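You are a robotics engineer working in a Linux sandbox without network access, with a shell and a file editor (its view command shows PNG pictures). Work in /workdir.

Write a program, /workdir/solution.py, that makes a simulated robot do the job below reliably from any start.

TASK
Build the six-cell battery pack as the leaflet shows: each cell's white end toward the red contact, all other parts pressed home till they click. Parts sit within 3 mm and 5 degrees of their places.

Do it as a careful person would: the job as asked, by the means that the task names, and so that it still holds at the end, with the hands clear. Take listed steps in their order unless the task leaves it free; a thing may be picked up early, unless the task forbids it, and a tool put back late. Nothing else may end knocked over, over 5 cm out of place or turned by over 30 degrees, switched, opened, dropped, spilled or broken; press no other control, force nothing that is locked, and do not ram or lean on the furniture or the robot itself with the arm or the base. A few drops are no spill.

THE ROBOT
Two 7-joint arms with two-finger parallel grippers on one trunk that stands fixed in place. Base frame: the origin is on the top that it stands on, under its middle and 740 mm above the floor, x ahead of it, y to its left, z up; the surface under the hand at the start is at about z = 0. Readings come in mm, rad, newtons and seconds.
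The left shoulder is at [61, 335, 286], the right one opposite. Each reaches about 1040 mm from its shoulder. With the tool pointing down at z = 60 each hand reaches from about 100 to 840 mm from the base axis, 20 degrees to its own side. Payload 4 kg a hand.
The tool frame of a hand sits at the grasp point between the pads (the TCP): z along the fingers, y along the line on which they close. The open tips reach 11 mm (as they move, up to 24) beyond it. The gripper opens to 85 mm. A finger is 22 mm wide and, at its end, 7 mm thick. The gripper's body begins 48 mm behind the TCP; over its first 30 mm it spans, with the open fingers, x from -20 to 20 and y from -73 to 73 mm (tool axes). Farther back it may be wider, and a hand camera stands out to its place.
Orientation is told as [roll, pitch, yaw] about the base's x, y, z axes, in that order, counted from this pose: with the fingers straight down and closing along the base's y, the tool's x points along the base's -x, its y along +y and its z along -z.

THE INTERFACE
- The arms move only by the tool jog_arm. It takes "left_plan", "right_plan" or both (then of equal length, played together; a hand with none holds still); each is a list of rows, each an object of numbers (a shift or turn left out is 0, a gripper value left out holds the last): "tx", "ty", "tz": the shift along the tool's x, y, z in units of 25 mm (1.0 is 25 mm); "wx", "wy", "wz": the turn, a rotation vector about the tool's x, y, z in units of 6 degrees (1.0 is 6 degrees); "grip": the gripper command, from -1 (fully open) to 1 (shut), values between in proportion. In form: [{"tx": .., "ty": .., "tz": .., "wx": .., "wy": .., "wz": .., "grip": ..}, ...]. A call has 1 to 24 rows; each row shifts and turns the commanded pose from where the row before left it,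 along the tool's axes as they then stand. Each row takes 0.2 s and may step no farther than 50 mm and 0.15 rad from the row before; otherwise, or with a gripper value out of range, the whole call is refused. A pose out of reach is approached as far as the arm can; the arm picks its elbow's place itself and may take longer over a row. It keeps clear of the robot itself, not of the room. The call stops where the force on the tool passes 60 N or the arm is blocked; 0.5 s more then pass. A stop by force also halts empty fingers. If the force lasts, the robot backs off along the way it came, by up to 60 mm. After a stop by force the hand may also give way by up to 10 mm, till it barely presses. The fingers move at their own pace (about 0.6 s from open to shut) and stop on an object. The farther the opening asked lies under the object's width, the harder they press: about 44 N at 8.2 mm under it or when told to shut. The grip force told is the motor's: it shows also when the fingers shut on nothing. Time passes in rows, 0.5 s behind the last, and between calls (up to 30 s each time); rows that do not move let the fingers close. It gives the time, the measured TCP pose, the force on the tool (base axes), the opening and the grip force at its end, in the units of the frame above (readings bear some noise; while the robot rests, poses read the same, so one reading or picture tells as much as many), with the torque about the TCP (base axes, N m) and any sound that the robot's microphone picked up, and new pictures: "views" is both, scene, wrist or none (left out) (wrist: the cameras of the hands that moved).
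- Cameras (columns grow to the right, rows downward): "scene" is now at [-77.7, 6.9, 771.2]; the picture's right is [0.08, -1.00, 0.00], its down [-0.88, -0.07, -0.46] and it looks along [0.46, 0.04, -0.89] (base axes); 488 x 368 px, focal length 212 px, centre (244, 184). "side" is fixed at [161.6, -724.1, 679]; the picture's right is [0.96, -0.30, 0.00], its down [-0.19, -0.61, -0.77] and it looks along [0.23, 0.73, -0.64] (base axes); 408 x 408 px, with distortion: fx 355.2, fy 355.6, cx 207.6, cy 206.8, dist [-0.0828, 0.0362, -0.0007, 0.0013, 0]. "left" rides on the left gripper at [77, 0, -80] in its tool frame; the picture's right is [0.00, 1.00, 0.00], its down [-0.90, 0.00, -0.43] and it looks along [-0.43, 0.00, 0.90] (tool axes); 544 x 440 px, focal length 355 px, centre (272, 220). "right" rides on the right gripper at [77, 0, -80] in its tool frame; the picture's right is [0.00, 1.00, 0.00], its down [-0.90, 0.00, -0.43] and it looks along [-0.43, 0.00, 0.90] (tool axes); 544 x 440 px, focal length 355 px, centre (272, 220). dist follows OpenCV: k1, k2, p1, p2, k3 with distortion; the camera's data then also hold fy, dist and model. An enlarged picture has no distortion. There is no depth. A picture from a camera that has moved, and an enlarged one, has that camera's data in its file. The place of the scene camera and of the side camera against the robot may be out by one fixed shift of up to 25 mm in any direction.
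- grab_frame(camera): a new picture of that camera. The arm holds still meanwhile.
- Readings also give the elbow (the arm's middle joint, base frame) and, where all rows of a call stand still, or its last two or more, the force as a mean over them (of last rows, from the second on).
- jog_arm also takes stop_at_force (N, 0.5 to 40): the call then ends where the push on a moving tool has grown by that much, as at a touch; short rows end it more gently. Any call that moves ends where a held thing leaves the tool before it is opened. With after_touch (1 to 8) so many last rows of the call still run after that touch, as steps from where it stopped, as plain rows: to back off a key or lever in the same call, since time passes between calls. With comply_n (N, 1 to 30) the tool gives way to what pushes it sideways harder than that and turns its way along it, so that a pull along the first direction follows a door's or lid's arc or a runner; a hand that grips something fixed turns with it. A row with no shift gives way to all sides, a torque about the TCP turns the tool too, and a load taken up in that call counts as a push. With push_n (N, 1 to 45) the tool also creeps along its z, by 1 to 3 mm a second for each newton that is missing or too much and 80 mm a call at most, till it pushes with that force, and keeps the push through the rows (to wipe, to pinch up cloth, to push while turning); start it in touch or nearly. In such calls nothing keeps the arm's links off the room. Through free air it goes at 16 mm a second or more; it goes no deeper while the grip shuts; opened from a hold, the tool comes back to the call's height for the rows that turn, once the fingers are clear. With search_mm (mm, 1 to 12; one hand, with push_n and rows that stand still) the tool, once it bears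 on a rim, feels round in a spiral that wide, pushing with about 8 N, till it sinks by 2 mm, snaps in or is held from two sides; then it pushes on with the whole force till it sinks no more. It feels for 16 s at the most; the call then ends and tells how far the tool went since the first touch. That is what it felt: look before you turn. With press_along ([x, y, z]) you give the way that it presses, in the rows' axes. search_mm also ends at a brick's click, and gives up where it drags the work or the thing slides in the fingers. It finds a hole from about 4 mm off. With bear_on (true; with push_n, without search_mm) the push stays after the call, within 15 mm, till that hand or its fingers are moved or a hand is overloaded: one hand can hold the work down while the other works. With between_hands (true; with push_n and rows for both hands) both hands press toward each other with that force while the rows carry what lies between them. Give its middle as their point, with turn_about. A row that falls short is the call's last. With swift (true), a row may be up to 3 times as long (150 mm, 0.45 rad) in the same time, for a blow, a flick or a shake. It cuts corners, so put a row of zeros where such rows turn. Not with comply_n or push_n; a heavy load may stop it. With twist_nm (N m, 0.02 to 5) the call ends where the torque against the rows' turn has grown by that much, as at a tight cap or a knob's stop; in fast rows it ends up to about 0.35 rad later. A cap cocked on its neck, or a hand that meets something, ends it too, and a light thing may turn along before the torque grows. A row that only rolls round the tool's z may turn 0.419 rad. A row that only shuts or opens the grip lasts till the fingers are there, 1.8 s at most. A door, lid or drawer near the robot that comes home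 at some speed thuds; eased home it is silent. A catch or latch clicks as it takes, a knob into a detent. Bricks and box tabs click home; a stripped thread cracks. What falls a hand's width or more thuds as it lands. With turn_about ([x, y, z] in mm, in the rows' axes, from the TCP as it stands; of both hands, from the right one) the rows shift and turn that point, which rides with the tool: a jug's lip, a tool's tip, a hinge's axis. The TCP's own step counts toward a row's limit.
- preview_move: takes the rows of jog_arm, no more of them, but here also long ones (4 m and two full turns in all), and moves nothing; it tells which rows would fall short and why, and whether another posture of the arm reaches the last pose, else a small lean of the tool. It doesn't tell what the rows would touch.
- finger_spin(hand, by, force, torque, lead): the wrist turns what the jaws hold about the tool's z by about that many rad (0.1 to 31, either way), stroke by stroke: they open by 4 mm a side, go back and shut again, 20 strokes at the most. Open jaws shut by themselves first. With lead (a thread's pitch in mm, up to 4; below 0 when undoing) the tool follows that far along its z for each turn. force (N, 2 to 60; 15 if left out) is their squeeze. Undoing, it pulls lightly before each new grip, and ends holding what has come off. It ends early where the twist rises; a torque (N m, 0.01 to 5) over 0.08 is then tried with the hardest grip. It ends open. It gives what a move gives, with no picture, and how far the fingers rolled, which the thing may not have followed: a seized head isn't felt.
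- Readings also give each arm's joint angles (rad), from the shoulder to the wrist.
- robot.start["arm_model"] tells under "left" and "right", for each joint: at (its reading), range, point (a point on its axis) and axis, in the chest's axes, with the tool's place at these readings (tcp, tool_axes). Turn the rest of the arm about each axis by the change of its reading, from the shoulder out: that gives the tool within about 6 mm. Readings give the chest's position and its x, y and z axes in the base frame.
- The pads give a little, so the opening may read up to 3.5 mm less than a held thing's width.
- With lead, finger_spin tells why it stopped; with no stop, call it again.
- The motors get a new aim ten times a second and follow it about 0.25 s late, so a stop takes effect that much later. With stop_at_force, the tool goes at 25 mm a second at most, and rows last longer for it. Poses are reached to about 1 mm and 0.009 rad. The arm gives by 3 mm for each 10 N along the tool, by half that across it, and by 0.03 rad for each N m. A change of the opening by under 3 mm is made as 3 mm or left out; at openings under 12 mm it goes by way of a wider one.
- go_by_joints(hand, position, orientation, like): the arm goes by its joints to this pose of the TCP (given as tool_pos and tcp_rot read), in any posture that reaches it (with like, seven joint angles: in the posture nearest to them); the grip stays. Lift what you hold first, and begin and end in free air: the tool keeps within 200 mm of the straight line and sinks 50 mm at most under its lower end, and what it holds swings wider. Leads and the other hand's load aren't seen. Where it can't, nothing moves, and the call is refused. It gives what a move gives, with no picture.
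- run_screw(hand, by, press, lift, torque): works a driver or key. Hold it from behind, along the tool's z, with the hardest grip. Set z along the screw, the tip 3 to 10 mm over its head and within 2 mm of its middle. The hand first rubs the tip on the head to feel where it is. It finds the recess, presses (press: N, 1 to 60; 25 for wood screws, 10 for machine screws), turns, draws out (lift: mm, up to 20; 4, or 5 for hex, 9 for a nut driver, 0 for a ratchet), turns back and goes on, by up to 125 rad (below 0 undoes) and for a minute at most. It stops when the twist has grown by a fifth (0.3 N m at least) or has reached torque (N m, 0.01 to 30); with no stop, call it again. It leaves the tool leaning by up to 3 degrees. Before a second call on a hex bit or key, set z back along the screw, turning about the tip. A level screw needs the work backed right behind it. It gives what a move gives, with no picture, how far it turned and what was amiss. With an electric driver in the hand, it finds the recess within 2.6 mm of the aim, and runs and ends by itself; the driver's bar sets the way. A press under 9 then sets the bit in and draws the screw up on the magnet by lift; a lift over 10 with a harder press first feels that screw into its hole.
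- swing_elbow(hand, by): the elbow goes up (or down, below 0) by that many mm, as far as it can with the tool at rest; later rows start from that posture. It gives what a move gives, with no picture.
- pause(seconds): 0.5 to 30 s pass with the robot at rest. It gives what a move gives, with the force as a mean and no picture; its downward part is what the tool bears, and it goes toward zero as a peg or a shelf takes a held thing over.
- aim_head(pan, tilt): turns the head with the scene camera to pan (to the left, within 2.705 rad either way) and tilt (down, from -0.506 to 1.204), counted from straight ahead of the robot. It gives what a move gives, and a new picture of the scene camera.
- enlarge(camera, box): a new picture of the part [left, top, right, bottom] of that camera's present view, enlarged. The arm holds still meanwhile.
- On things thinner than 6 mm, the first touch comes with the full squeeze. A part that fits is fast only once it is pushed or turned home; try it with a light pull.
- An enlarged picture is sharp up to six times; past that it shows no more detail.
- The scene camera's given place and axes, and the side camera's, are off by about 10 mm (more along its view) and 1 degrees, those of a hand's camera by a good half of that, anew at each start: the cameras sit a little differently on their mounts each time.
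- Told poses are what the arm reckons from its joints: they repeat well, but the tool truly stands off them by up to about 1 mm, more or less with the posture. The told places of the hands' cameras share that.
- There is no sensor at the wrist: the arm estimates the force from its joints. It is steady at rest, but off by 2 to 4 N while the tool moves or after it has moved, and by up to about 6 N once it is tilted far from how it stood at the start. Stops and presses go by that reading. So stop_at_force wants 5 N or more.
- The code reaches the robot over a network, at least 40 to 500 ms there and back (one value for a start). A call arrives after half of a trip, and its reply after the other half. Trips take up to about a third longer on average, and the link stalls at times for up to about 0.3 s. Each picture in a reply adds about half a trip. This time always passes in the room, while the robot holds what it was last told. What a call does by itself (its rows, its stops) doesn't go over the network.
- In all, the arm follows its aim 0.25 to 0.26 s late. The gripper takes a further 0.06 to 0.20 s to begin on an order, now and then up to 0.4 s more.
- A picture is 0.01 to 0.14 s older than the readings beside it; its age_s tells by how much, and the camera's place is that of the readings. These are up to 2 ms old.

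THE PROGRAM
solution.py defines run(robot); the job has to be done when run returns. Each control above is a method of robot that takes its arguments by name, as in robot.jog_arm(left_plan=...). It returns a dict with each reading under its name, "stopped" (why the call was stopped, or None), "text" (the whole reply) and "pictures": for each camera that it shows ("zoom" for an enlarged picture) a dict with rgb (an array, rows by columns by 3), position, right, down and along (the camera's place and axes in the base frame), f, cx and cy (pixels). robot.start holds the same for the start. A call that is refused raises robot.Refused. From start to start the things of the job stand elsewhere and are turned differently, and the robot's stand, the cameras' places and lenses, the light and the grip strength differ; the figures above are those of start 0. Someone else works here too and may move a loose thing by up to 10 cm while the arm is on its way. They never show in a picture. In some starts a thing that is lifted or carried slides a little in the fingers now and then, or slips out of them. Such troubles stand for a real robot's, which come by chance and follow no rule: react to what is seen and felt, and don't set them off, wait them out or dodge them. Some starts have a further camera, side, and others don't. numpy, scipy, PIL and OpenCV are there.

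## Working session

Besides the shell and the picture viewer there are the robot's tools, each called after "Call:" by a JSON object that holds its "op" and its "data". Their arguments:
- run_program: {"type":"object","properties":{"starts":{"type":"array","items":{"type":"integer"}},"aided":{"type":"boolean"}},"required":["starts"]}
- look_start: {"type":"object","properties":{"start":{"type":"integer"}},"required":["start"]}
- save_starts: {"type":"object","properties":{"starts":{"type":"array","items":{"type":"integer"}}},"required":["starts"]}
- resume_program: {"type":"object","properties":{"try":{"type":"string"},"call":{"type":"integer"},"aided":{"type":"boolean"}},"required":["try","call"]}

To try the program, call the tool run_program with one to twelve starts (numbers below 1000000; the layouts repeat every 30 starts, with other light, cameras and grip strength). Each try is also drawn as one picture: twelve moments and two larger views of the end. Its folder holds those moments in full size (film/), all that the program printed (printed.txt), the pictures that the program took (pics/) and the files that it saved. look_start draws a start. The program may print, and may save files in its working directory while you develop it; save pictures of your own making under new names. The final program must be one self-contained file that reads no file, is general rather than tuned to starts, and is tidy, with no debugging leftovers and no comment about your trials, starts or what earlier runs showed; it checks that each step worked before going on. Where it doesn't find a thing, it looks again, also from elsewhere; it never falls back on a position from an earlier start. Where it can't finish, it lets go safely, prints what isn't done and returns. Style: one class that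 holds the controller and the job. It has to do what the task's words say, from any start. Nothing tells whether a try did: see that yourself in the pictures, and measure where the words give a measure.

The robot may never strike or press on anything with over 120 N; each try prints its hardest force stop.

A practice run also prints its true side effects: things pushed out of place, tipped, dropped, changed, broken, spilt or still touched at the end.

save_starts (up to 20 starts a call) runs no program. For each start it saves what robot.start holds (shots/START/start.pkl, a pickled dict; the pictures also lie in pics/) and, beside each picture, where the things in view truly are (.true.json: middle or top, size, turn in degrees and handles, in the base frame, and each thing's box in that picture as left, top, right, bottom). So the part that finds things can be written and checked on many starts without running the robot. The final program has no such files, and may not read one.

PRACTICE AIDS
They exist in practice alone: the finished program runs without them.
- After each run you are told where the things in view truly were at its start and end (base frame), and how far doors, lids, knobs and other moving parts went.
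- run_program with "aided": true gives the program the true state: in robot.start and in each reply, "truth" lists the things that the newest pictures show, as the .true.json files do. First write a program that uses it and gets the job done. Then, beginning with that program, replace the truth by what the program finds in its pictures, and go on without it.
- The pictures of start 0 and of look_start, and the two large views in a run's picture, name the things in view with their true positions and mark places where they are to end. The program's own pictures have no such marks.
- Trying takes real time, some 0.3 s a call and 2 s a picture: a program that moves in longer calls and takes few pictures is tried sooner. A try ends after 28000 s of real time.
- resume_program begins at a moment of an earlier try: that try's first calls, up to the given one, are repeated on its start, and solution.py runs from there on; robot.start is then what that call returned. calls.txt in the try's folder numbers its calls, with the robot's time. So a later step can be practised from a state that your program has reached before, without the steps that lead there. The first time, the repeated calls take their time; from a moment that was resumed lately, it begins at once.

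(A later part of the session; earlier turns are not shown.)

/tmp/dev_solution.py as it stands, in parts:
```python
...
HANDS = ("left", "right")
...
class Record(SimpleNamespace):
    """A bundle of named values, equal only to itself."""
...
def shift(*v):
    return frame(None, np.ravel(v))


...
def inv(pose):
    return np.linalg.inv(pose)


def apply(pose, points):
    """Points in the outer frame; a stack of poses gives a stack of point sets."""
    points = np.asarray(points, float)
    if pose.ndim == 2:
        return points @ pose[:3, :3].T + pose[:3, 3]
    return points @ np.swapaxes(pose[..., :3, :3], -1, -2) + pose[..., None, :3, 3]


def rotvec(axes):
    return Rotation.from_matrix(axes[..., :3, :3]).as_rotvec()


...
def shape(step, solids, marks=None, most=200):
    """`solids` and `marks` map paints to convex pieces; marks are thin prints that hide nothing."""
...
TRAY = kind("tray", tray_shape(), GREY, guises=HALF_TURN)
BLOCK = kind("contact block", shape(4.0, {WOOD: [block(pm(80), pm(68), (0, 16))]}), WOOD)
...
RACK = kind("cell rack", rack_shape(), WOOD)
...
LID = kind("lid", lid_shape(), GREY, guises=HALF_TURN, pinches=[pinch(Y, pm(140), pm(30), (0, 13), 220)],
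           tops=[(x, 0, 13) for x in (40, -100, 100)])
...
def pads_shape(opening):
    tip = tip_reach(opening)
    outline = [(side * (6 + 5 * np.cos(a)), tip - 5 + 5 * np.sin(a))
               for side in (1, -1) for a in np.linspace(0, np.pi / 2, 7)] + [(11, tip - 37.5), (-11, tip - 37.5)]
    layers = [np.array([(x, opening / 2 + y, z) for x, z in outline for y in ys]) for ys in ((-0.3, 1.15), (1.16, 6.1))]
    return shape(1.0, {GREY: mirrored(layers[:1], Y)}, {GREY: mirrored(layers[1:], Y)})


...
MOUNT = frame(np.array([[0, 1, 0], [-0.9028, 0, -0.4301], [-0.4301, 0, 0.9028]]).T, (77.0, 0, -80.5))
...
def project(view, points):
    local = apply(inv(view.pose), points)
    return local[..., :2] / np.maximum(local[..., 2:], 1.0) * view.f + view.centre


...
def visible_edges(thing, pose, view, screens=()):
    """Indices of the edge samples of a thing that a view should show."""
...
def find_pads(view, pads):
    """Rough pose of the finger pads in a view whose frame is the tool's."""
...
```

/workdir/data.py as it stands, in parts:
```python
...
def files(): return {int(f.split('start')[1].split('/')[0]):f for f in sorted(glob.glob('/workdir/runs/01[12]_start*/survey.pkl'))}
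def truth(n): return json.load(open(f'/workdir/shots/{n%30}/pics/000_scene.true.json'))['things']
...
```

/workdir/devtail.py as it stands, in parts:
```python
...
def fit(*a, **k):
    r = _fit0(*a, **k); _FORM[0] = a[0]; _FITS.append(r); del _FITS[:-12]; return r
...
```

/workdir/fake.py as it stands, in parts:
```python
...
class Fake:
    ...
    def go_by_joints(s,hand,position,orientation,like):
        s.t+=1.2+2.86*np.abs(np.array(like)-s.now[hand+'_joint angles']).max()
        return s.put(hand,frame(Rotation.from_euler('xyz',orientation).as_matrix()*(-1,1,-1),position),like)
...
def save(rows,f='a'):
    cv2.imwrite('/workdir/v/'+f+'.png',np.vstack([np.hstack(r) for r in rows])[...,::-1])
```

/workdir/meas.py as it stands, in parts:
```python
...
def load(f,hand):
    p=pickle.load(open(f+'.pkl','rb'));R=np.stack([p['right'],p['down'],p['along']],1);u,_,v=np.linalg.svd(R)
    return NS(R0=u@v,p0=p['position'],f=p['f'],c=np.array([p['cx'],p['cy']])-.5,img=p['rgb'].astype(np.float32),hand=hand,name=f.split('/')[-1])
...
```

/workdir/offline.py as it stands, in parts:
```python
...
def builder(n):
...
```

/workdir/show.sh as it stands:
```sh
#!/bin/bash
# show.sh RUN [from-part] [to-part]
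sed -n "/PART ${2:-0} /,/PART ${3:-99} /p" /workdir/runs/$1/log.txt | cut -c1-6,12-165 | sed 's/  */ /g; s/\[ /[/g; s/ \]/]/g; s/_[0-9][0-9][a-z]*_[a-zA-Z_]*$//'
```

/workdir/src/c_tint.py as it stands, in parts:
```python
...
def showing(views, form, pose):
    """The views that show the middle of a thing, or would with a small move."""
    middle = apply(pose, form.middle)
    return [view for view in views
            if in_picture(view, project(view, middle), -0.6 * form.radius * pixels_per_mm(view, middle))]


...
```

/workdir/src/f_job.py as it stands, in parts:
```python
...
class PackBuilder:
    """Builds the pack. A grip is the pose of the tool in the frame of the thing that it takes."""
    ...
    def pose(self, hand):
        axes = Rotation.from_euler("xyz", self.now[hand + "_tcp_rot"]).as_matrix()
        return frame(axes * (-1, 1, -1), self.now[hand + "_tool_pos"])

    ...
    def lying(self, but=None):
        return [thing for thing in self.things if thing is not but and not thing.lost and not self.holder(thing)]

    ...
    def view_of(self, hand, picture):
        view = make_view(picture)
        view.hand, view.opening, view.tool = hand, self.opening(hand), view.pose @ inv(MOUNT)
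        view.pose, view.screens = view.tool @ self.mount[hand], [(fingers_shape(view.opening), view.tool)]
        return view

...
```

View /workdir/v/a.png

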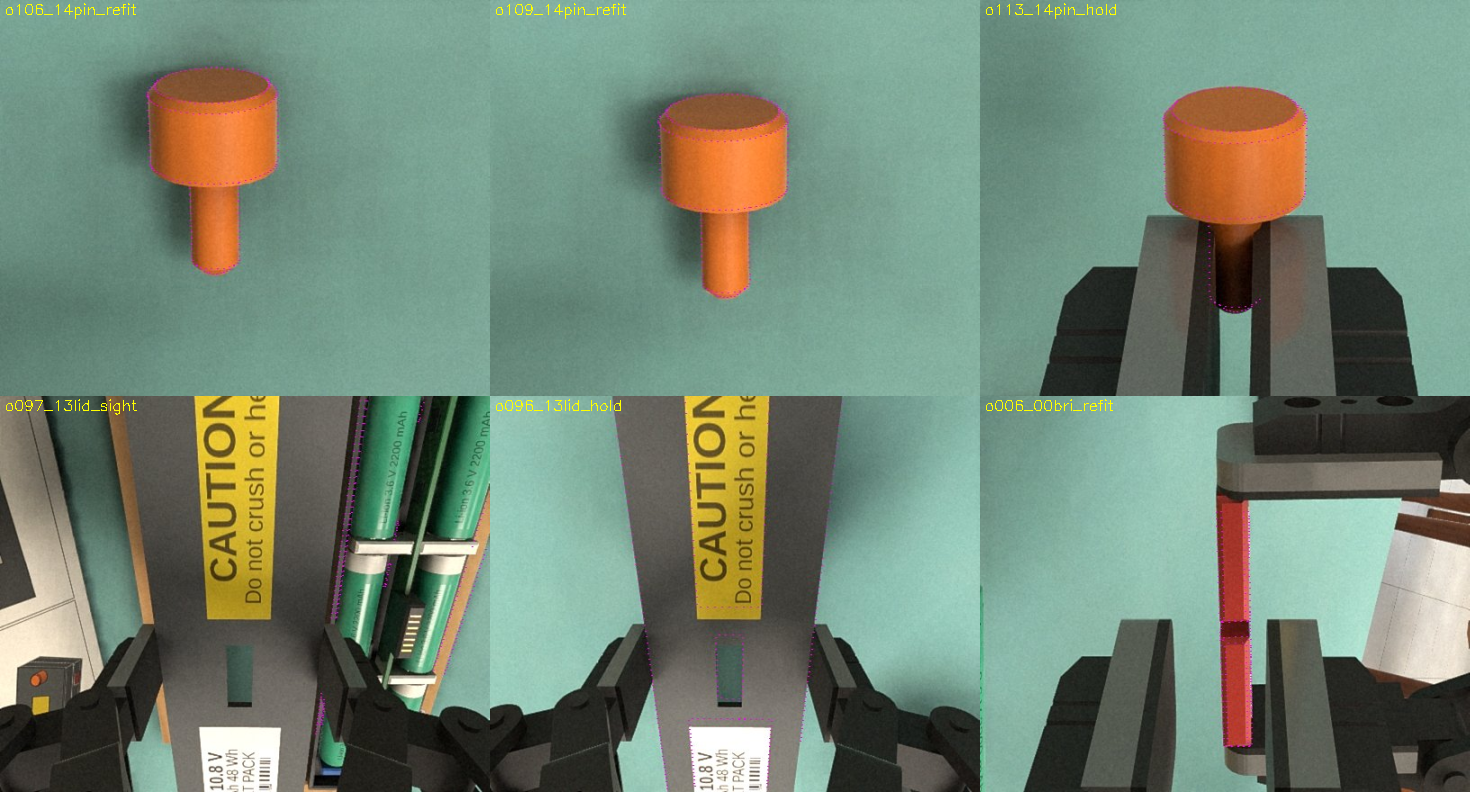

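```bash
cd /workdir && cat > t_cal2.py <<'E'
from fake import *
n=16;b,V=builder(n)
for t in truth(n):
    print(t['name'],t.get('middle'),t.get('turn'),end=' | ')
print()
for t in b.lying(): print(t.sort.name,apply(t.pose,t.sort.shape.middle).round(1),end=' | ')
print()
for v in V:
    for t in b.lying():
        if t.sort in (TRAY,LID,BLOCK,RACK) and showing([v],t.sort.shape,t.pose):
            p,s=fit(t.sort.shape,t.pose,[v],(5,3,2,1,1),(5,5,1e-3,1e-5,1e-5,.02))
            if s>.3: print(v.hand[0],v.opening,t.sort.name[:4],(p-t.pose)[:2,3].round(1),round(s,2),end=' ; ')
    print()
E
python t_cal2.py; grep -E "locate|refit" runs/026_start16/log.txt | cut -c12-110 | sed 's/  */ /g' | sed -n 1,60p | grep -B1 "refit l" | grep -v '^--' | head -40
```

```text
lithium cell None None | lithium cell None None | lithium cell None None | lithium cell None None | lithium cell None None | lithium cell None None | blue contact bridge None None | red contact bridge None None | white contact bridge None None | white contact bridge None None | protection board None None | yellow fuse None None | white thermal switch None None | battery lid None None | locking pin None None | locking pin None None | 
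tray [419.1 -34.   16.1] | rail [ 529.8 -466.1    9. ] | leaflet [584.9 -36.1  10. ] | lid [197.5 -13.3   6.5] | cell [368.2 238.1  17.1] | cell [247.4 291.   17.1] | cell [292.6 306.1  17.1] | cell [324.9 221.4  17.1] | cell [279.8 204.6  17.1] | cell [337.1 323.4  17.1] | contact block [ 405.5 -313.8    8. ] | cell rack [309.9 264.3   6.5] | board holder [532.  -46.3   6. ] | board [532.  -46.3  20.8] | red bridge [486.4  21.    1.8] | blue bridge [358.9 -71.5   7.4] | white bridge [ 529.9 -239.7    2. ] | white bridge [ 369.5 -203.5    4. ] | yellow fuse [493.1 -80.4   2. ] | thermal switch [ 554.1 -366.5    6.6] | pin [ 261.5 -254.     4.7] | pin [ 305.3 -177.5    6.7] | 
l 85.0 tray [ 1.5 -0.6] 0.4 ; l 85.0 cell [-0.5  1.3] 0.57 ; 
r 85.0 tray [-0.6  0.9] 0.55 ; r 85.0 cont [-1.4  1.6] 0.86 ; 
l 85.0 tray [-2.7 -0.5] 0.79 ; l 85.0 cell [-1.8 -0.4] 0.58 ; 
r 85.0 tray [ 1.8 -0.2] 0.71 ; r 85.0 cont [-0.3  0.4] 0.82 ; 
l 60.5 cell [-0.3 -2.4] 0.68 ; 
r 60.5 tray [-0.2  0. ] 0.73 ; r 60.5 lid [ 0.4 -1.8] 0.98 ; r 60.5 cont [-2.   0.2] 1.0 ; r 60.5 cell [-0.4  1.2] 0.75 ; 
l 40.5 lid [ 4.1 -1.9] 1.0 ; l 40.5 cell [1.7 0.5] 0.67 ; 
r 40.5 tray [-0.4 -0.3] 0.9 ; r 40.5 lid [-0.1 -2.1] 0.95 ; r 40.5 cont [-3.5 -0.2] 1.0 ; 
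l 20.5 tray [2.1 1. ] 0.81 ; l 20.5 lid [ 3.5 -2.2] 0.98 ; l 20.5 cell [ 0.2 -1.3] 0.62 ; 
r 20.5 tray [1.9 1.1] 0.71 ; r 20.5 lid [ 1.6 -1. ] 0.97 ; r 20.5 cont [-0.6  0.8] 1.0 ; 
l 84.5 tray [-0.1  3.1] 0.77 ; l 84.5 lid [1.8 1. ] 0.99 ; l 84.5 cont [-1.9  5. ] 1.0 ; l 84.5 cell [0.3 1.1] 0.55 ; 
r 84.5 cont [-1.2  0.6] 1.0 ; 
 refit r [-0.1 -1.7 0. ] [ 0. -0. 0.1] (94 94 63) o002_00bri_refit
 refit l [ 0.2 -0.4 0.2] [1. 0.5 0.9] (95 95 84) o004_00bri_refit
 refit l [-0.7 -2.5 1. ] [ 0.7 -0.1 0.7] (82 92 83) o006_00bri_refit
 refit r [ 0. -0.1 -0.1] [ 0. -0. 0.2] (92 92 92) o009_00bri_refit
 refit l [-4.2 -2.3 -0.9] [-0.3 0.5 0.4] (82 94 89) o011_00bri_refit
 locate True [ 359.3 -73.5 3.3 -123.4 20.2 93.8] moved [ 5.5 17. ] sup 0.72 like 0.70 o01
 refit l [ 1. -0.2 -0. ] [-0.2 -0.2 -1. ] (73 73 75) o017_01bri_refit
 refit r [ 0.2 -0.4 -0. ] [ 0.1 -0. -0.2] (89 89 60) o019_01bri_refit
 refit l [-0.9 -3. 0.8] [-0.2 0.2 0.3] (26 83 64) o021_01bri_refit
 locate True [ 369.3 -207.1 2.3 68. 70.1 -68. ] moved [ 4. 11.8] sup 0.87 like 0.70 o02
 refit l [ 0.5 -1.5 -0.1] [-0. -0. -0.] (86 87 64) o025_02bri_refit
 refit r [ 0.3 -1.2 -0.1] [0.1 0. 0.1] (72 72 45) o031_03bri_refit
 refit l [-4.6 -2.6 -2.2] [ 0.7 0.5 -0.1] (73 96 96) o033_03bri_refit
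 locate True [532.2 -46.2 8. 0. 0. 0.5] moved [0.5 0. ] sup 0.77 like 0.26 o072_10boa_
 refit l [-3.1 -0.4 -0. ] [-0. -0.1 0. ] (45 73 63) o073_10boa_refit
 refit r [-0.8 -0. 0. ] [-0. 0. 0.] (100 100 100) o078_11swi_refit
 refit l [-1.5 -3.4 0.9] [ 0.2 0.5 -0.2] (28 95 95) o080_11swi_refit
 locate True [495.7 -80.5 -1.1 -85.4 57.2 85.4] moved [3.9 2.6] sup 0.79 like 0.82 o083_12fus_
 refit l [-3.9 -2.2 0.1] [ 0. -0. -0.1] (68 88 67) o085_12fus_refit
 locate True [319.2 -30.1 3. 46.8 80.9 -46.8] moved [1.3 0.2] sup 0.98 like 0.81 o087_12fus_
 refit l [ 1.7 -2.4 -0. ] [ 0. 0. -0.1] (53 99 100) o089_12fus_refit
 locate True [197.2 -16.8 0. 0. 0. -48.1] moved [3.4 0.9] sup 0.97 like 0.76 o094_13lid_
 refit l [ 3.7 -2. -0.1] [-0. -0. 0.1] (71 87 87) o095_13lid_refit
 locate True [ 231.1 -28. -0. -0. 0. -119.9] moved [2.6 0.1] sup 0.96 like 0.78 o101_
 refit l [-0.7 -1.9 -0.1] [-0.1 0. 0. ] (82 82 82) o102_13lid_refit
 locate True [ 305.4 -175.1 6.5 117.1 19.3 -117.1] moved [ 2.7 27.5] sup 0.65 like 0.57 o10
 refit l [-5.9 -5.3 0. ] [ 0. -0.1 0.3] (25 90 48) o106_14pin_refit
 locate True [ 302.9 -177.8 6.5 117.2 19.2 -117.2] moved [3.7 0.1] sup 0.74 like 0.68 o108_
 refit l [-3.7 -1.9 0. ] [ 0. -0.1 0.5] (47 89 52) o109_14pin_refit
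 locate True [ 303.6 -176.8 6.5 116.6 20.2 -116.6] moved [1.2 1. ] sup 0.67 like 0.67 o111_
 refit l [-4.7 -2.2 0. ] [ 0. -0.1 0.4] (39 87 56) o112_14pin_refit
 locate True [ 261.6 -252.9 5.6 -110.1 38.4 101. ] moved [ 1. 68.3] sup 0.61 like 0.71 o11
 refit l [-2.9 0.4 0. ] [ 0. 0. -2.8] (46 70 63) o118_15pin_refit
```

```bash
cd /workdir && cat > t_cal.py <<'E'
from fake import *
n=int(sys.argv[1]);b,V=builder(n)
R=[]
for h in HANDS:
    own=[v for v in V if v.hand==h][1:]
    for v in own[1:3]:
        f=pads_shape(v.opening);P=project(v,apply(v.tool,f.at[visible_edges(f,v.tool,v)]));P=P[P[:,0]>P[:,0].mean()]
        x0,y0=int(P[:,0].min())-15,int(P[:,1].min())-20
        im=cv2.resize(np.clip(v.rgb[y0:y0+170,x0:x0+80]*2.0,0,255).astype(np.uint8),None,fx=4,fy=4,interpolation=cv2.INTER_CUBIC)
        im=np.pad(im,((0,680-len(im)),(0,0),(0,0)))
        for q in ((P-(x0,y0)+.5)*4).astype(int): im[q[1],q[0]:q[0]+2]=(255,0,255)
        R.append(im)
save([R])
E
python t_cal.py 16
```

```text
(no output)
```

View /workdir/v/a.png

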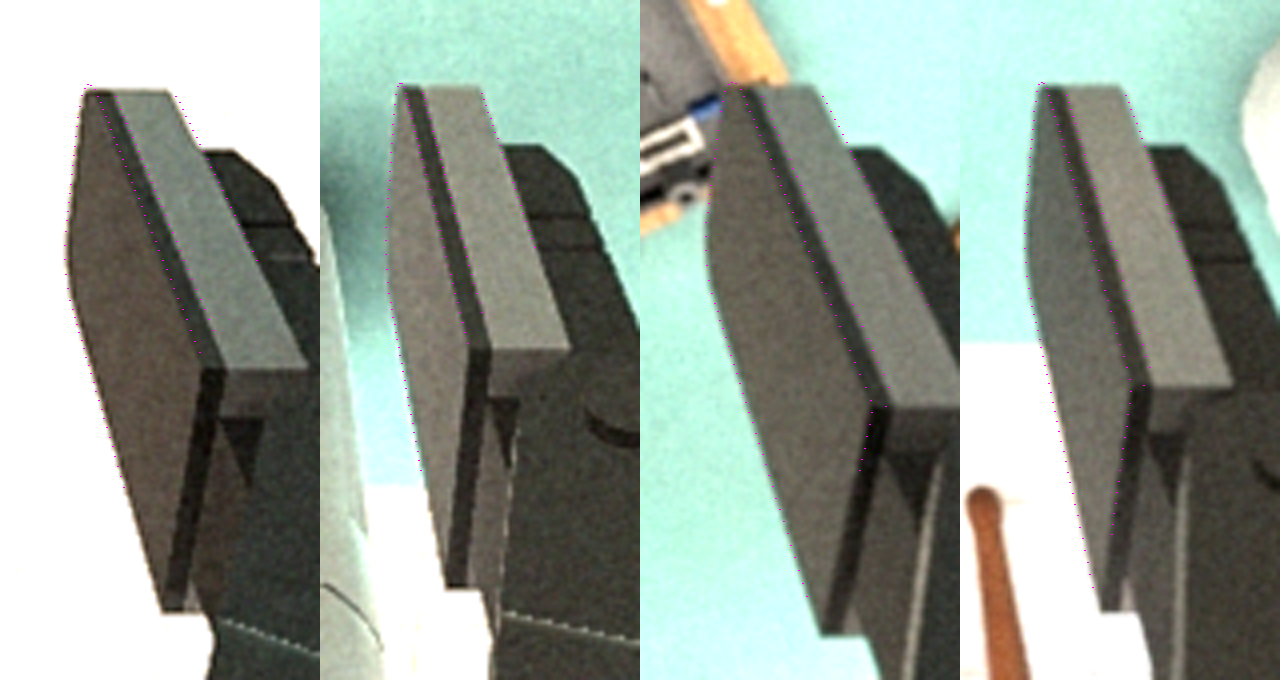

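```bash
cd /workdir && cat > t_cal3.py <<'E'
from fake import *
six=lambda m:np.r_[(inv(MOUNT)@m)[:3,3],np.degrees(rotvec(inv(MOUNT)@m))].round(1)
def raw(n):
    start=pickle.load(open(f'/workdir/shots/{n}/start.pkl','rb'))
    b=PackBuilder(Record(start=start,Refused=KeyError));V=[]
    for p in pickle.load(open(files()[n],'rb')):
        b.now=dict(b.now);b.now[p['hand']+'_opening']=p['opening'];V.append(b.view_of(p['hand'],p))
    return b,V
if __name__=='__main__':
  n=int(sys.argv[1]);b,V=raw(n)
  for h in HANDS:
    own=[v for v in V if v.hand==h]
    for v in own:
        p,s=find_pads(Record(**{**vars(v),'pose':MOUNT,'screens':[]}),pads_shape(v.opening));print(h,v.opening,six(inv(p)@MOUNT),round(s,2))
    forms=[pads_shape(v.opening) for v in own];fr=[Record(**{**vars(v),'pose':MOUNT,'screens':[]}) for v in own]
    for dy in (-4,0,2,4,7):
        m=MOUNT@shift(3 if h=='left' else -1,dy,-3)
        p,s=fit(forms,MOUNT@inv(m),fr,(1.5,1,.7,.5,.4),(3,3,3,.02,.02,.02));print('  ',dy,six(inv(p)@MOUNT),round(s,2))
E
python t_cal3.py 16
```

```text
left 85.0 [ 3.1  7.4 -3.1 -0.  -0.5 -0.1] 0.82
left 85.0 [ 2.8  7.2 -3.  -0.1 -0.4 -0.1] 0.79
left 60.5 [ 3.2  7.3 -3.4  0.  -0.6 -0. ] 0.9
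left 40.5 [ 3.   7.5 -2.9  0.  -0.5 -0.1] 0.87
left 20.5 [ 4.5  5.5 -7.7 -0.4 -0.7  0.1] 0.59
left 84.5 [ 3.   7.3 -3.  -0.  -0.5 -0.1] 0.87
   -4 [ 3.4 -4.1 -3.2 -0.1 -0.4 -0.4] 0.27
   0 [ 5.2 -1.1 -2.2 -0.5 -0.7  1.1] 0.28
   2 [ 4.1  0.8 -2.1 -0.9 -0.7 -0.5] 0.27
   4 [ 5.5  4.4 -2.3 -0.7 -1.6 -0.8] 0.45
   7 [ 3.1  7.4 -3.   0.  -0.5 -0.1] 0.83
right 85.0 [-1.6 -1.  -2.1 -0.4 -0.1  0.1] 0.84
right 85.0 [-1.7 -0.9 -2.  -0.4  0.   0.3] 0.82
right 60.5 [-1.6 -1.  -2.3 -0.4 -0.1  0.2] 0.87
right 40.5 [-1.3 -0.6 -1.9 -0.2 -0.2  0.1] 0.86
right 20.5 [-1.3  0.2 -0.8  0.1 -0.2  0.1] 0.84
right 84.5 [-1.9 -0.9 -1.8 -0.4  0.1  0.2] 0.81
   -4 [ 0.7 -5.4 -1.  -1.8 -1.2 -0.7] 0.44
   0 [-1.3 -1.6 -1.7 -0.7 -0.2  0.2] 0.79
   2 [-1.5 -0.5 -2.4 -0.3 -0.   0.4] 0.56
   4 [-1.   5.8 -3.9  1.3 -0.3 -0.7] 0.26
   7 [-1.5  8.3 -3.6  1.1  0.3 -0.2] 0.24
```

```bash
cd /workdir && cat > t_cal4.py <<'E'
from t_cal3 import *
for n in range(30):
    b=PackBuilder(Record(start=pickle.load(open(f'/workdir/shots/{n}/start.pkl','rb')),Refused=KeyError))
    r=[six(inv(b.pose(h))@b.lens[h].pose) for h in HANDS]
    if n==16 or np.abs(r).max()>.35: print(n,*r,[b.lens[h].f for h in HANDS])
E
python t_cal4.py; grep -n "" runs/026_start16/calls.txt | sed -n 8,11p | cut -c1-260
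```

```text
0 [ 0.3  0.5 -0.1 -0.  -0.1  0. ] [-0.5  0.1  0.4 -0.  -0.1  0.1] [354.8, 354.8]
1 [ 0.3  0.8 -0.1  0.   0.  -0. ] [-0.3 -0.2 -0.1  0.1  0.   0. ] [354.8, 354.8]
2 [-0.7  0.4 -0.2  0.   0.   0.1] [ 0.3 -0.5  0.1 -0.  -0.1  0. ] [354.8, 354.8]
3 [ 0.3 -0.4 -0.3 -0.  -0.  -0. ] [ 0.1  0.3  0.6 -0.  -0.   0. ] [354.8, 354.8]
4 [-0.1 -0.4 -0.5 -0.1  0.   0.1] [ 0.1  0.1  0.4 -0.1  0.  -0. ] [354.8, 354.8]
5 [ 0.2 -0.1 -0.6  0.  -0.1  0. ] [-0.2 -0.   0.3 -0.  -0.1  0.1] [354.8, 354.8]
6 [ 0.4  0.   3.4 -0.1 -0.   0.1] [-0.4  0.2  0.3 -0.1 -0.   0. ] [354.8, 354.8]
7 [ 0.1 -0.2 -0.8 -0.   0.2  0.1] [-0.1  0.2  0.4  0.   0.2  0. ] [354.8, 354.8]
8 [ 0.5  0.9 -0.3 -0.  -0.1  0.1] [-0.6 -0.   0.2 -0.  -0.   0.1] [354.8, 354.8]
9 [-0.4  0.8 -0.2 -0.1  0.1 -0.1] [ 0.  -0.7 -0.1 -0.2  0.1 -0.1] [354.8, 354.8]
10 [ 0.1  0.4  0.1 -0.   0.  -0.1] [-0.1 -0.5  0.3 -0.   0.  -0.1] [354.8, 354.8]
11 [ 0.2  0.3 -0.4  0.1 -0.1  0.1] [-0.3 -0.2  0.2  0.  -0.1  0.1] [354.8, 354.8]
12 [ 0.   0.4 -0.1 -0.   0.   0.1] [-0.2 -0.7  0.  -0.   0.1  0.1] [354.8, 354.8]
13 [-0.3 -0.4 -0.5  0.   0.   0. ] [-0.1  0.   0.5  0.1  0.   0.1] [354.8, 354.8]
14 [-0.7 -0.1 -0.3 -0.1 -0.  -0.1] [ 0.1 -0.1  0.6 -0.1 -0.1  0. ] [354.8, 354.8]
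15 [-0.2 -0.  -0.7 -0.1  0.   0. ] [ 0.1  0.1  1.4 -0.2  0.   0. ] [354.8, 354.8]
16 [ 0.5 -3.5 -0.1  0.1  0.   0.1] [-0.3  0.   0.3  0.   0.1  0. ] [354.8, 354.8]
17 [-0.3 -0.  -0.4 -0.  -0.  -0. ] [ 0.6  0.2  0.2  0.  -0.   0. ] [354.8, 354.8]
18 [ 0.2 -0.2 -0.4 -0.1  0.   0.1] [0.  0.2 0.6 0.  0.1 0. ] [354.8, 354.8]
19 [-0.2  0.3 -0.6  0.   0.  -0. ] [ 0.4 -0.  -0.1  0.   0.  -0. ] [354.8, 354.8]
20 [ 0.5 -0.4 -0.5  0.  -0.   0.1] [-0.2  0.3  0.1  0.1  0.  -0. ] [354.8, 354.8]
21 [ 0.2 -0.2 -0.5 -0.1 -0.1  0.1] [-0.   0.2  0.4 -0.1  0.   0. ] [354.8, 354.8]
22 [-0.1 -0.1 -0.4  0.   0.   0.1] [ 0.3  0.2  0.2 -0.   0.1  0.1] [354.8, 354.8]
23 [ 0.  -0.4 -0.8 -0.1 -0.  -0. ] [-0.1  0.3  0.4 -0.1  0.  -0.1] [354.8, 354.8]
24 [-0.4  0.2 -0.1  0.1 -0.1  0.1] [ 0.  -0.1  0.   0.  -0.1  0.1] [354.8, 354.8]
25 [-0.5  0.1 -0.4  0.   0.  -0. ] [ 0.4 -0.1 -0.  -0.   0.  -0. ] [354.8, 354.8]
26 [ 0.3 -0.4 -0.2 -0.   0.  -0.1] [-0.4 -0.  -0.  -0.   0.  -0.1] [354.8, 354.8]
27 [ 0.1  0.6 -0.2  0.1 -0.   0. ] [-0.3 -0.4  0.5 -0.   0.1  0.1] [354.8, 354.8]
28 [-0.4 -0.2 -0.8 -0.  -0.  -0. ] [ 0.6  0.1  0.4 -0.   0.  -0. ] [354.8, 354.8]
29 [ 0.6 -0.1 -0.6  0.  -0.   0. ] [-0.1  0.1  0.3  0.  -0.  -0.1] [354.8, 354.8]
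8:8 23.6 s go_by_joints
9:9 23.7 s grab_frame
10:10 24.9 s jog_arm
11:11 27.4 s go_by_joints
```

```bash
cd /workdir && python - <<'E'
from t_cal3 import *
P=pickle.load(open(files()[16],'rb'));print({k:(v if k!='rgb' else 0) for k,v in P[3].items()})
E
cat > solution.py <<'E'
import numpy as np
from scipy.spatial.transform import Rotation as R
def run(robot):
    def rel(now,pic,h):
        A=R.from_euler('xyz',now[h+'_tcp_rot']).as_matrix()*(-1,1,-1)
        C=np.column_stack([pic[k] for k in ('right','down','along')])
        M=np.array([[0, 1, 0], [-0.9028, 0, -0.4301], [-0.4301, 0, 0.9028]]).T
        return np.r_[A.T@(np.array(pic['position'])-now[h+'_tool_pos']),np.degrees(R.from_matrix(A.T@C@M.T).as_rotvec())].round(2).tolist()
    h='left';print(rel(robot.start,robot.start['pictures'][h],h))
    for k,(p,o) in enumerate((((400,260,320),(0,0,.3)),((370,360,320),(0,0,1.5)),((290,330,320),(0,0,3.1)),((300,90,200),(0.3,0.3,-2)),((400,100,150),(0,-.4,0)),((400,101,150),(0,-.4,0)))):
        now=robot.go_by_joints(hand=h,position=p,orientation=o)
        r=robot.grab_frame(camera=h);print(rel(now,r['pictures'][h],h),[x for x in r if 'pos' in x] if not k else '')
        n2=robot.pause(seconds=1);print('   ',rel(n2,r['pictures'][h],h))
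E
```

```text
{'position': array([ 353.1, -419.4,  402.3]), 'right': array([-0.5 ,  0.86,  0.  ]), 'down': array([0.78, 0.45, 0.43]), 'along': array([ 0.37,  0.22, -0.9 ]), 'f': 354.8, 'cx': 272.0, 'cy': 220.0, 'age_s': 0.14, 'rgb': 0, 'hand': 'right', 'opening': 85.1, 'tool': array([[  -0.86,   -0.5 ,    0.  ,  419.7 ],
       [  -0.5 ,    0.86,    0.01, -379.8 ],
       [  -0.  ,    0.  ,   -1.  ,  322.5 ],
       [   0.  ,    0.  ,    0.  ,    1.  ]])}
```

Call:
{"op": "run_program", "data": {"starts": [16]}}

```text
start 16: the program ran to its end; ended at 37 s after 18 calls; force stops 0; side effects: none; picture: runs/027_start16/film.png
truly, at the start (base frame, mm): lithium cell middle [247.0, 289.0, 17.0], turned -69.0 degrees; lithium cell middle [292.0, 306.0, 17.0], turned 111.0 degrees; lithium cell middle [337.0, 323.0, 17.0], turned -69.0 degrees; lithium cell middle [279.0, 203.0, 17.0], turned 111.0 degrees; lithium cell middle [324.0, 220.0, 17.0], turned 111.0 degrees; lithium cell middle [369.0, 237.0, 17.0], turned -69.0 degrees; blue contact bridge middle [360.0, -74.0, 8.0], turned 180.0 degrees; red contact bridge middle [489.0, 20.0, 3.0], turned 14.0 degrees; white contact bridge middle [370.0, -206.0, 3.0], turned -88.0 degrees; white contact bridge middle [530.0, -241.0, 3.0], turned -83.0 degrees; protection board middle [533.0, -47.0, 21.0], turned -89.0 degrees; yellow fuse middle [494.0, -82.0, 3.0], turned -44.0 degrees; white thermal switch middle [557.0, -368.0, 3.0], turned 157.0 degrees; battery lid middle [199.0, -17.0, 7.0], turned -48.0 degrees; locking pin middle [263.0, -256.0, 7.0], turned -41.0 degrees; locking pin middle [306.0, -179.0, 7.0], turned 19.0 degrees
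truly, at the end (base frame, mm): lithium cell middle [247.0, 289.0, 17.0], turned -69.0 degrees; lithium cell middle [292.0, 306.0, 17.0], turned 111.0 degrees; lithium cell middle [337.0, 323.0, 17.0], turned -69.0 degrees; lithium cell middle [279.0, 203.0, 17.0], turned 111.0 degrees; lithium cell middle [324.0, 220.0, 17.0], turned 111.0 degrees; lithium cell middle [369.0, 237.0, 17.0], turned -69.0 degrees; blue contact bridge middle [360.0, -74.0, 8.0], turned 180.0 degrees; red contact bridge middle [489.0, 20.0, 3.0], turned 14.0 degrees; white contact bridge middle [370.0, -206.0, 3.0], turned -88.0 degrees; white contact bridge middle [530.0, -241.0, 3.0], turned -83.0 degrees; protection board middle [533.0, -47.0, 21.0], turned -89.0 degrees; yellow fuse middle [494.0, -82.0, 3.0], turned -44.0 degrees; white thermal switch middle [557.0, -368.0, 3.0], turned 157.0 degrees; battery lid middle [199.0, -17.0, 7.0], turned -48.0 degrees; locking pin middle [263.0, -256.0, 7.0], turned -41.0 degrees; locking pin middle [306.0, -179.0, 7.0], turned 19.0 degrees
[80.2, 0.54, -79.1, -0.05, 0.06, 0.08]
[80.16, -0.08, -79.02, -0.08, 0.05, 0.07] []
    [80.23, 0.44, -79.22, -0.02, 0.05, 0.07]
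[79.91, -0.17, -79.0, -0.02, -0.07, 0.15] 
    [79.71, -0.32, -79.1, -0.02, -0.07, 0.03]
[80.95, -0.37, -79.1, 0.12, -0.05, 0.07] 
    [80.85, -0.47, -79.0, 0.12, -0.05, 0.07]
[81.31, 0.29, -79.05, 0.03, -0.06, 0.07] 
    [81.16, 0.4, -79.07, 0.03, 0.05, 0.1]
[80.14, 0.3, -79.05, 0.03, 0.03, 0.15] 
    [80.07, 0.5, -79.23, 0.03, 0.03, 0.15]
[79.43, 0.6, -79.18, 0.01, 0.05, 0.13] 
    [79.34, 0.6, -79.15, 0.01, 0.05, 0.13]
```

```bash
cd /workdir && grep -n -E "snap|thud|heard|PART|MISHAP 4" runs/026_start13/log.txt | cut -c1-250; sed -n '/MISHAP 34/,$p' runs/026_start13/log.txt | cut -c1-170 | sed 's/  */ /g' | head -30; python - <<'E'
from fake import *
P=np.array([t['position'] if 'position' in t else t.get('centre',t.get('top')) for n in range(30) for t in truth(n)]) if 0 else None
print(truth(0)[0])
E
```

```text
2:  71.2   94 PART 0 red bridge
14: 175.1  165      cmd r  [369.9, -140.7, 44.0] F [-1.6, 0.4, 2.8] w 52.3 heard: snap
16: 180.1  167 PART 1 blue bridge
28: 277.5  240      cmd r {'push_n': 18} [356.5, 73.3, 45.4] F [-1.2, 0.4, 19.1] w 5.1 heard: snap
30: 284.5  243 PART 2 white bridge
113: 764.0  554      cmd r  [369.3, -71.7, 65.6] F [0.9, 0.2, 0.4] w 52.3 heard: snap stopped in row 6 (right hand): the force on the tool changed
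116: 778.5  565 MISHAP 41 Mishap('it caught on the rim of its seat') 
122: 802.5  588 MISHAP 43 Mishap('it caught on the rim of its seat') 
 688.1 492 MISHAP 34 Refused('it found no way there; nothing moved') 
 701.5 500 locate True [ 183.8 -340.5 2.7 -71.3 67.9 71.3] moved [0.2 0. ] sup 0.90 like 0.69 o035_02bri_locate
 701.5 501 PICK left w 19.0 cost 2.5 tilt 0 tip [1.9 0. 0. ] appr [1. 0. 0.]
 710.9 506 refit l [-0.3 -0.2 -0. ] [-0. -0.1 -0. ] (92 92 60) o036_02bri_refit
 716.0 509 shut l 18.7
 718.4 512 hold l w 18.5 slide 0.0 moved [0.4 0.3 0.3] [ 0.2 0.2 -0. ] (89 89 57) o037_02bri_hold
 718.4 512 HANDOVER from left w 52.4 cost 4.9 tip [-0. 0. 2.5] at [ 280. -160. 80.]
 737.4 529 refit r [-0.6 0.2 0.8] [0.2 0.1 0.7] (79 82 47) o038_02bri_refit
 744.2 533 shut r 52.3
 756.1 543 hold r w 52.5 slide 0.0 moved [0.3 0.2 0.2] [ 0.4 0.3 -0. ] (81 81 63) o039_02bri_hold
 756.1 543 INSERT right
 764.0 552 sight r [-0.1 -0.4 -1.2] [ 0.1 -0.1 -0. ] (72 71 68) o040_02bri_sight
 764.0 554 cmd r [369.3, -71.7, 65.6] F [0.9, 0.2, 0.4] w 52.3 heard: snap stopped in row 6 (right hand): the force on the tool changed
 767.8 554 creep r False [ -0.2 0.2 -11.2 -0. -0.2 0. ]
 767.8 563 cmd r {'push_n': 12, 'search_mm': 3} [367.3, -76.7, 53.7] F [-0.8, 1.5, 1.7] w 52.3 the right tool went since the first touch: [-2.2, -5.4, -11. stopped 
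 778.5 565 MISHAP 41 Mishap('it caught on the rim of its seat') 
 778.5 565 INSERT right
 779.7 568 sight r [ 0.1 -0.2 -1. ] [ 0.1 -0.2 -0. ] (72 72 66) o042_02bri_sight
 779.7 569 cmd r [369.8, -71.6, 64.7] F [-1.6, 0.8, 1.2] w 52.3 stopped in row 7 (right hand): the force on the tool changed
 783.5 569 creep r False [ -0.3 0.6 -10.1 -0. -0.2 -0.1]
 783.5 587 cmd r {'push_n': 12, 'search_mm': 3} [367.1, -70.6, 64.4] F [-1.3, -2.1, 10.5] w 52.3 the right tool went since the first touch: [-3.1, 0.5, 0.0]
 802.5 588 MISHAP 43 Mishap('it caught on the rim of its seat') 
 802.5 588 PUTDOWN right
 826.9 604 locate True [265.5 147.3 2.7 110.4 -29.6 110.4] moved [ 9.5 54.6] sup 0.78 like 0.70 o044_02bri_locate
 826.9 606 PICK right w 52.4 cost 1.2 tilt 0 tip [-1.9 0. -0. ] appr [-1. 0. -0.]
 835.4 610 refit r [ 0.4 -0.4 -0.1] [ 0. 0. -0.1] (82 82 53) o045_02bri_refit
 841.1 613 shut r 52.3
 843.4 617 hold r w 52.5 slide 0.0 moved [0.5 0.1 0.4] [ 0.1 0.7 -0.4] (86 86 70) o046_02bri_hold
 843.4 617 HANDOVER from right w 5.4 cost 2.2 tip [0. 0. 1.7] at [ 280. -160. 80.]
 868.3 640 refit l [ 0.1 0. -0.1] [ 0.6 -0.1 0.7] (90 90 84) o047_02bri_refit
{'name': 'lithium cell', 'centre': [288.0, 392.0, 17.0], 'size': [65.0, 18.0, 18.0], 'yaw': -100.0, 'tilt': 10, 'foot_top_z': [6.0, 28.0], 'box': [145, 178, 162, 186]}
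```

```bash
cd /workdir && grep -h REFUSED runs/02[3-6]_*/log.txt | sed 's/.*go_by_joints//; s/  */ /g' | awk '{k=$0; sub(/.*\] \[/,"",k)} !(k in s){s[k]=1; print}' | head -40; python - <<'E'
from fake import *
P=np.array([t['centre'] for n in range(30) for t in truth(n)])
print(P[np.argsort(P[:,0])[:8]], P.min(0),P.max(0))
s=pickle.load(open('/workdir/shots/0/start.pkl','rb'))
print([j['range'] for j in s['arm_model']['left']['joints']] if 'joints' in s['arm_model']['left'] else s['arm_model']['left'])
E
```

```text
 [419. 0. 81.] [0.7 0.7 0. 1.7 0. 0.8 2.4]
 [155. 257. 293.] [-0.3 -0.3 -0. 2.3 -0.3 1.5 1.4]
 [320. -14. 142.] [ 0.4 0.5 0. 2.4 1.5 -0.7 -0.4]
 [ 183. -340. 62.] [1.4 1.1 0. 0.7 0. 1.3 0.1]
 [ 184. -339. 62.] [1.4 1.1 0. 0.8 0. 1.3 0.1]
 [ 182. -341. 61.] [ 1.4 1.1 -0. 0.8 0. 1.2 -0. ]
 [ 185. -350. 57.] [ 1.4 1.2 -0. 0.7 0. 1.3 0.1]
 [ 185. -353. 57.] [ 1.4 1.2 -0. 0.6 0. 1.3 0.1]
 [271. 155. 96.] [ 1.4 0.6 0. 2. 1.1 0.4 -1.9]
 [411. -1. 433.] [ 0.3 -0.1 0. 2.2 1.6 -0.8 -0.4]
 [ 276. -157. 101.] [1.4 0.6 0. 1.9 1.1 0.4 1.3]
 [440. -8. 310.] [ 0.3 0.2 0. 2.2 1.6 -0.8 -0.4]
 [490. -5. 314.] [ 0.4 0.2 -0. 2.1 1.4 -0.5 -0.2]
 [ 308. -114. 128.] [ 0.9 0.5 0. 2.3 0.6 -0.5 -0.2]
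 [320. 145. 94.] [ 0.7 0.8 0. 2.2 1. -0.8 -0.2]
 [ 152. -341. 95.] [ 1.3 1.1 0. 0.8 -0.3 1.2 -1.6]
 [444. 185. 345.] [-0.2 -0.1 0. 2.4 1.6 -0.8 -0.1]
[[  50.  -86.    3.]
 [ 130.   -7.    3.]
 [ 131.   83.    7.]
 [ 131. -289.    7.]
 [ 136.  -58.    3.]
 [ 138. -114.    7.]
 [ 142. -288.    3.]
 [ 145.  -43.    3.]] [  50. -434.    3.] [639. 605. 133.]
{'at': [0.12706, 0.34959, -0.53285, 1.409, 0.1768, 1.43047, 2.48308], 'range': [[-3.05433, 3.05433], [-2.19911, 2.19911], [-3.05433, 3.05433], [0.03491, 2.53073], [-3.05433, 3.05433], [-2.04204, 2.04204], [-3.05433, 3.05433]], 'point': [[60.0, 330.0, -128.3], [60.7, 335.3, 0.0], [133.0, 332.5, 197.7], [200.7, 318.3, 396.5], [360.3, 187.1, 368.4], [443.2, 122.8, 353.6], [443.1, 122.7, 186.2]], 'axis': [[0.0, 0.0, -1.0], [0.1267, 0.9919, 0.0], [0.3397, -0.0434, 0.9395], [0.5825, 0.794, -0.174], [0.7835, -0.6055, -0.1398], [0.6115, 0.7912, 0.0002], [0.0001, 0.0002, -1.0]], 'slides': [False, False, False, False, False, False, False], 'tcp': [443.1, 122.7, 44.1], 'tool_axes': [[-1.0, -0.0005, -0.0001], [-0.0005, 1.0, 0.0002], [0.0001, 0.0002, -1.0]]}
```

```bash
cd /workdir && ./show.sh 026_start18 3 4 | head -32; ./show.sh 026_start22 3 4 | head -30;  ./show.sh 026_start21 14 15 | head -14; python - <<'E'
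from fake import *
print([(n,t['name'],t['centre']) for n in range(30) for t in truth(n) if t['centre'][2]>30 or abs(t['centre'][1])>480])
E
```

```text
 448.6 PART 3 white bridge
 467.9 locate True [49. -84.8 2.7 90.5 52.6 -90.5] moved [1.3 6.8] sup 0.86 like 0.69 o021
 467.9 PICK left w 52.4 cost 0.7 tilt 0 tip [1.9 0. 4.8] appr [1. 0. 0.]
 476.9 refit l [1.1 0.2 -0.] [-0. -0. -0.] (95 95 64) o022
 482.0 MISHAP 23 Mishap('the fingers did not get hold of it') 
 489.9 locate True [48.3 -84.9 2.7 90.5 52.6 -90.5] moved [0.7 0.] sup 0.89 like 0.69 o024
 489.9 PICK left w 52.4 cost 1.6 tilt 0 tip [1.9 0. 4.8] appr [1. 0. 0.]
 499.5 refit l [1.8 0.5 -0.] [-0. -0. -0.1] (94 94 62) o025
 504.5 MISHAP 26 Mishap('the fingers did not get hold of it') 
 511.9 locate True [49.5 -84. 2.7 90.5 52.6 -90.5] moved [1.6 0.] sup 0.85 like 0.70 o027
 511.9 PICK left w 52.4 cost 2.6 tilt 0 tip [1.9 0. 5.9] appr [1. 0. 0.]
 528.6 refit l [-0.1 -1.9 -0.1] [0.1 -0. 0.] (95 95 68) o028
 533.8 shut l 52.5
 535.7 hold l w 52.5 slide 0.0 moved [0.8 -0.1 0.6] [0.1 0.6 0.1] (87 87 68) o029
 535.7 HANDOVER from left w 5.4 cost 2.5 tip [0. 0. 1.7] at [280. -160. 80.]
 550.1 REFUSED go_by_joints [276. -157. 101.] [1.4 0.6 0. 1.9 1.1 0.4 1.3]
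 561.9 refit r [-0.7 0.5 1.5] [0.1 0. -0.8] (81 80 74) o030
 567.4 shut r 5.5
 578.9 hold r w 5.0 slide 0.0 moved [0.3 -0. 0.2] [-0.2 1.1 -0.1] (73 73 71) o031
 578.9 INSERT right
 586.0 sight r [1. -1. -1.6] [-0.1 0.3 0.] (72 72 69) o032
 589.2 cmd r [317.4, 50.5, 50.1] F [-5.2, -0.3, 0.0] w 5.2 heard: snap stopped in row 6 (right hand): the force on the tool changed
 591.6 creep r False [2.1 0. -3.9 0.1 0.4 0.1]
 594.2 inserted, click 1
 594.2 PART 4 cell
 333.9 PART 3 white bridge
 335.0 REFUSED go_by_joints [152. -341. 95.] [1.3 1.1 0. 0.8 -0.3 1.2 -1.6]
 336.8 REFUSED go_by_joints [152. -341. 95.] [1.3 1.1 0. 0.8 -0.3 1.2 -1.6]
 338.3 REFUSED go_by_joints [152. -341. 95.] [1.3 1.1 0. 0.8 -0.3 1.2 -1.6]
 339.3 REFUSED go_by_joints [152. -341. 95.] [1.3 1.1 0. 0.8 -0.3 1.2 -1.6]
 340.2 REFUSED go_by_joints [152. -341. 95.] [1.3 1.1 0. 0.8 -0.3 1.2 -1.6]
 362.6 seek 1 [175.4 -332.3 4. -29.9 -94.9 -28.7] o019
 373.3 REFUSED go_by_joints [151. -341. 96.] [1.3 1.1 0. 0.8 -0.3 1.2 -1.6]
 375.2 REFUSED go_by_joints [151. -341. 96.] [1.3 1.1 0. 0.8 -0.3 1.2 -1.6]
 376.4 REFUSED go_by_joints [151. -341. 96.] [1.3 1.1 0. 0.8 -0.3 1.2 -1.6]
 377.6 REFUSED go_by_joints [151. -341. 96.] [1.3 1.1 0. 0.8 -0.3 1.2 -1.6]
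 378.5 REFUSED go_by_joints [151. -341. 96.] [1.3 1.1 0. 0.8 -0.3 1.2 -1.6]
 447.6 seek 2 [-99.4 229.5 33.6 19.8 88.8 -88.3] o020
 453.9 seek 3 [-93.5 35.6 37.6 -25.9 97.7 125.3] o021
 453.9 seek 4 [175.7 -332.8 4.4 27.7 74.7 -28.3] o022
 470.9 REFUSED go_by_joints [152. -342. 96.] [1.3 1.1 0. 0.8 -0.3 1.2 -1.6]
 472.8 REFUSED go_by_joints [152. -342. 96.] [1.3 1.1 0. 0.8 -0.3 1.2 -1.6]
 479.3 locate True [176. -332.3 2.7 -105.9 35.6 105.9] moved [1.8 179.7] sup 0.87 like 0.71 o023
 479.3 PICK left w 52.4 cost 1.3 tilt 0 tip [1.9 0. 1.2] appr [1. 0. 0.]
 488.4 refit l [-2.2 -0.9 0.1] [0. 0.1 0.] (89 89 61) o024
 492.9 shut l 52.4
 494.4 hold l w 52.5 slide 0.0 moved [0.4 0.2 0.3] [-0.3 -0. -0.1] (87 87 66) o025
 494.4 HANDOVER from left w 5.4 cost 2.0 tip [0. 0. 1.7] at [400. 160. 80.]
 508.4 refit r [0.4 1.7 0.9] [0.3 -0.8 -1.] (87 86 75) o026
 513.0 shut r 5.2
 520.6 hold r w 5.0 slide 0.0 moved [-0.4 -0.4 -0.3] [-0.3 0. -0.2] (83 82 82) o027
 520.6 INSERT right
 528.6 sight r [0.5 0.7 -1.] [0. -0.2 -0.1] (73 73 75) o028
 531.1 cmd r [370.1, 2.1, 55.7] F [0.8, 1.4, -0.2] w 5.2 stopped in row 5 (right hand): the force on the tool changed
 532.5 creep r False [0.3 -0.2 -9.1 0.1 0.2 0.1]
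1104.0 PART 14 pin
1118.2 locate True [296.8 -54.5 6.5 94.2 49. -94.2] moved [1.5 23.6] sup 0.85 like 0.75 o085
1118.2 PICK left w 5.0 cost 1.5 tilt 0 tip [5.4 0. -13.5] appr [1. 0. 0.]
1136.9 refit l [0.9 -0. 0.] [0. 0. 0.1] (77 77 77) o086
1143.5 MISHAP 87 Mishap('the fingers did not get hold of it') 
1156.9 locate False [296.8 -54.5 6.5 94.2 49. -94.2] moved [0. 0.] sup 0.00 like -0.82 o088
1173.4 seek 1 [237.7 -110.5 7.2 89.5 35.6 -95.6] o089
1183.1 locate True [237.2 -110.6 6.5 95.6 47.5 -95.6] moved [0.8 11.5] sup 0.79 like 0.70 o090
1183.1 PICK left w 5.0 cost 1.5 tilt 0 tip [4.6 0. -13.5] appr [1. 0. 0.]
1195.8 refit l [-0.4 -0.2 0.] [-0. 0. -0.1] (78 78 39) o091
1200.0 shut l 4.7
1201.5 hold l w 4.5 slide 0.0 moved [0.1 0.2 0.1] [0.1 -2.6 -0.1] (73 74 62) o092
1201.5 HANDOVER from left w 13.0 cost 4.7 tip [0. 0. 1.6] at [280. 159. 81.]
1221.5 refit r [-1. -0. -0.1] [1.6 -0.3 0.1] (86 86 33) o093
[(18, 'battery leaflet', [579.0, 15.0, 133.0]), (26, 'battery leaflet', [621.0, 28.0, 133.0]), (27, 'lithium cell', [374.0, 593.0, 17.0]), (27, 'lithium cell', [421.0, 599.0, 17.0]), (27, 'lithium cell', [469.0, 605.0, 17.0]), (27, 'lithium cell', [385.0, 502.0, 17.0]), (27, 'lithium cell', [433.0, 508.0, 17.0]), (27, 'lithium cell', [480.0, 514.0, 17.0]), (27, 'battery lid', [212.0, 519.0, 7.0])]
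```

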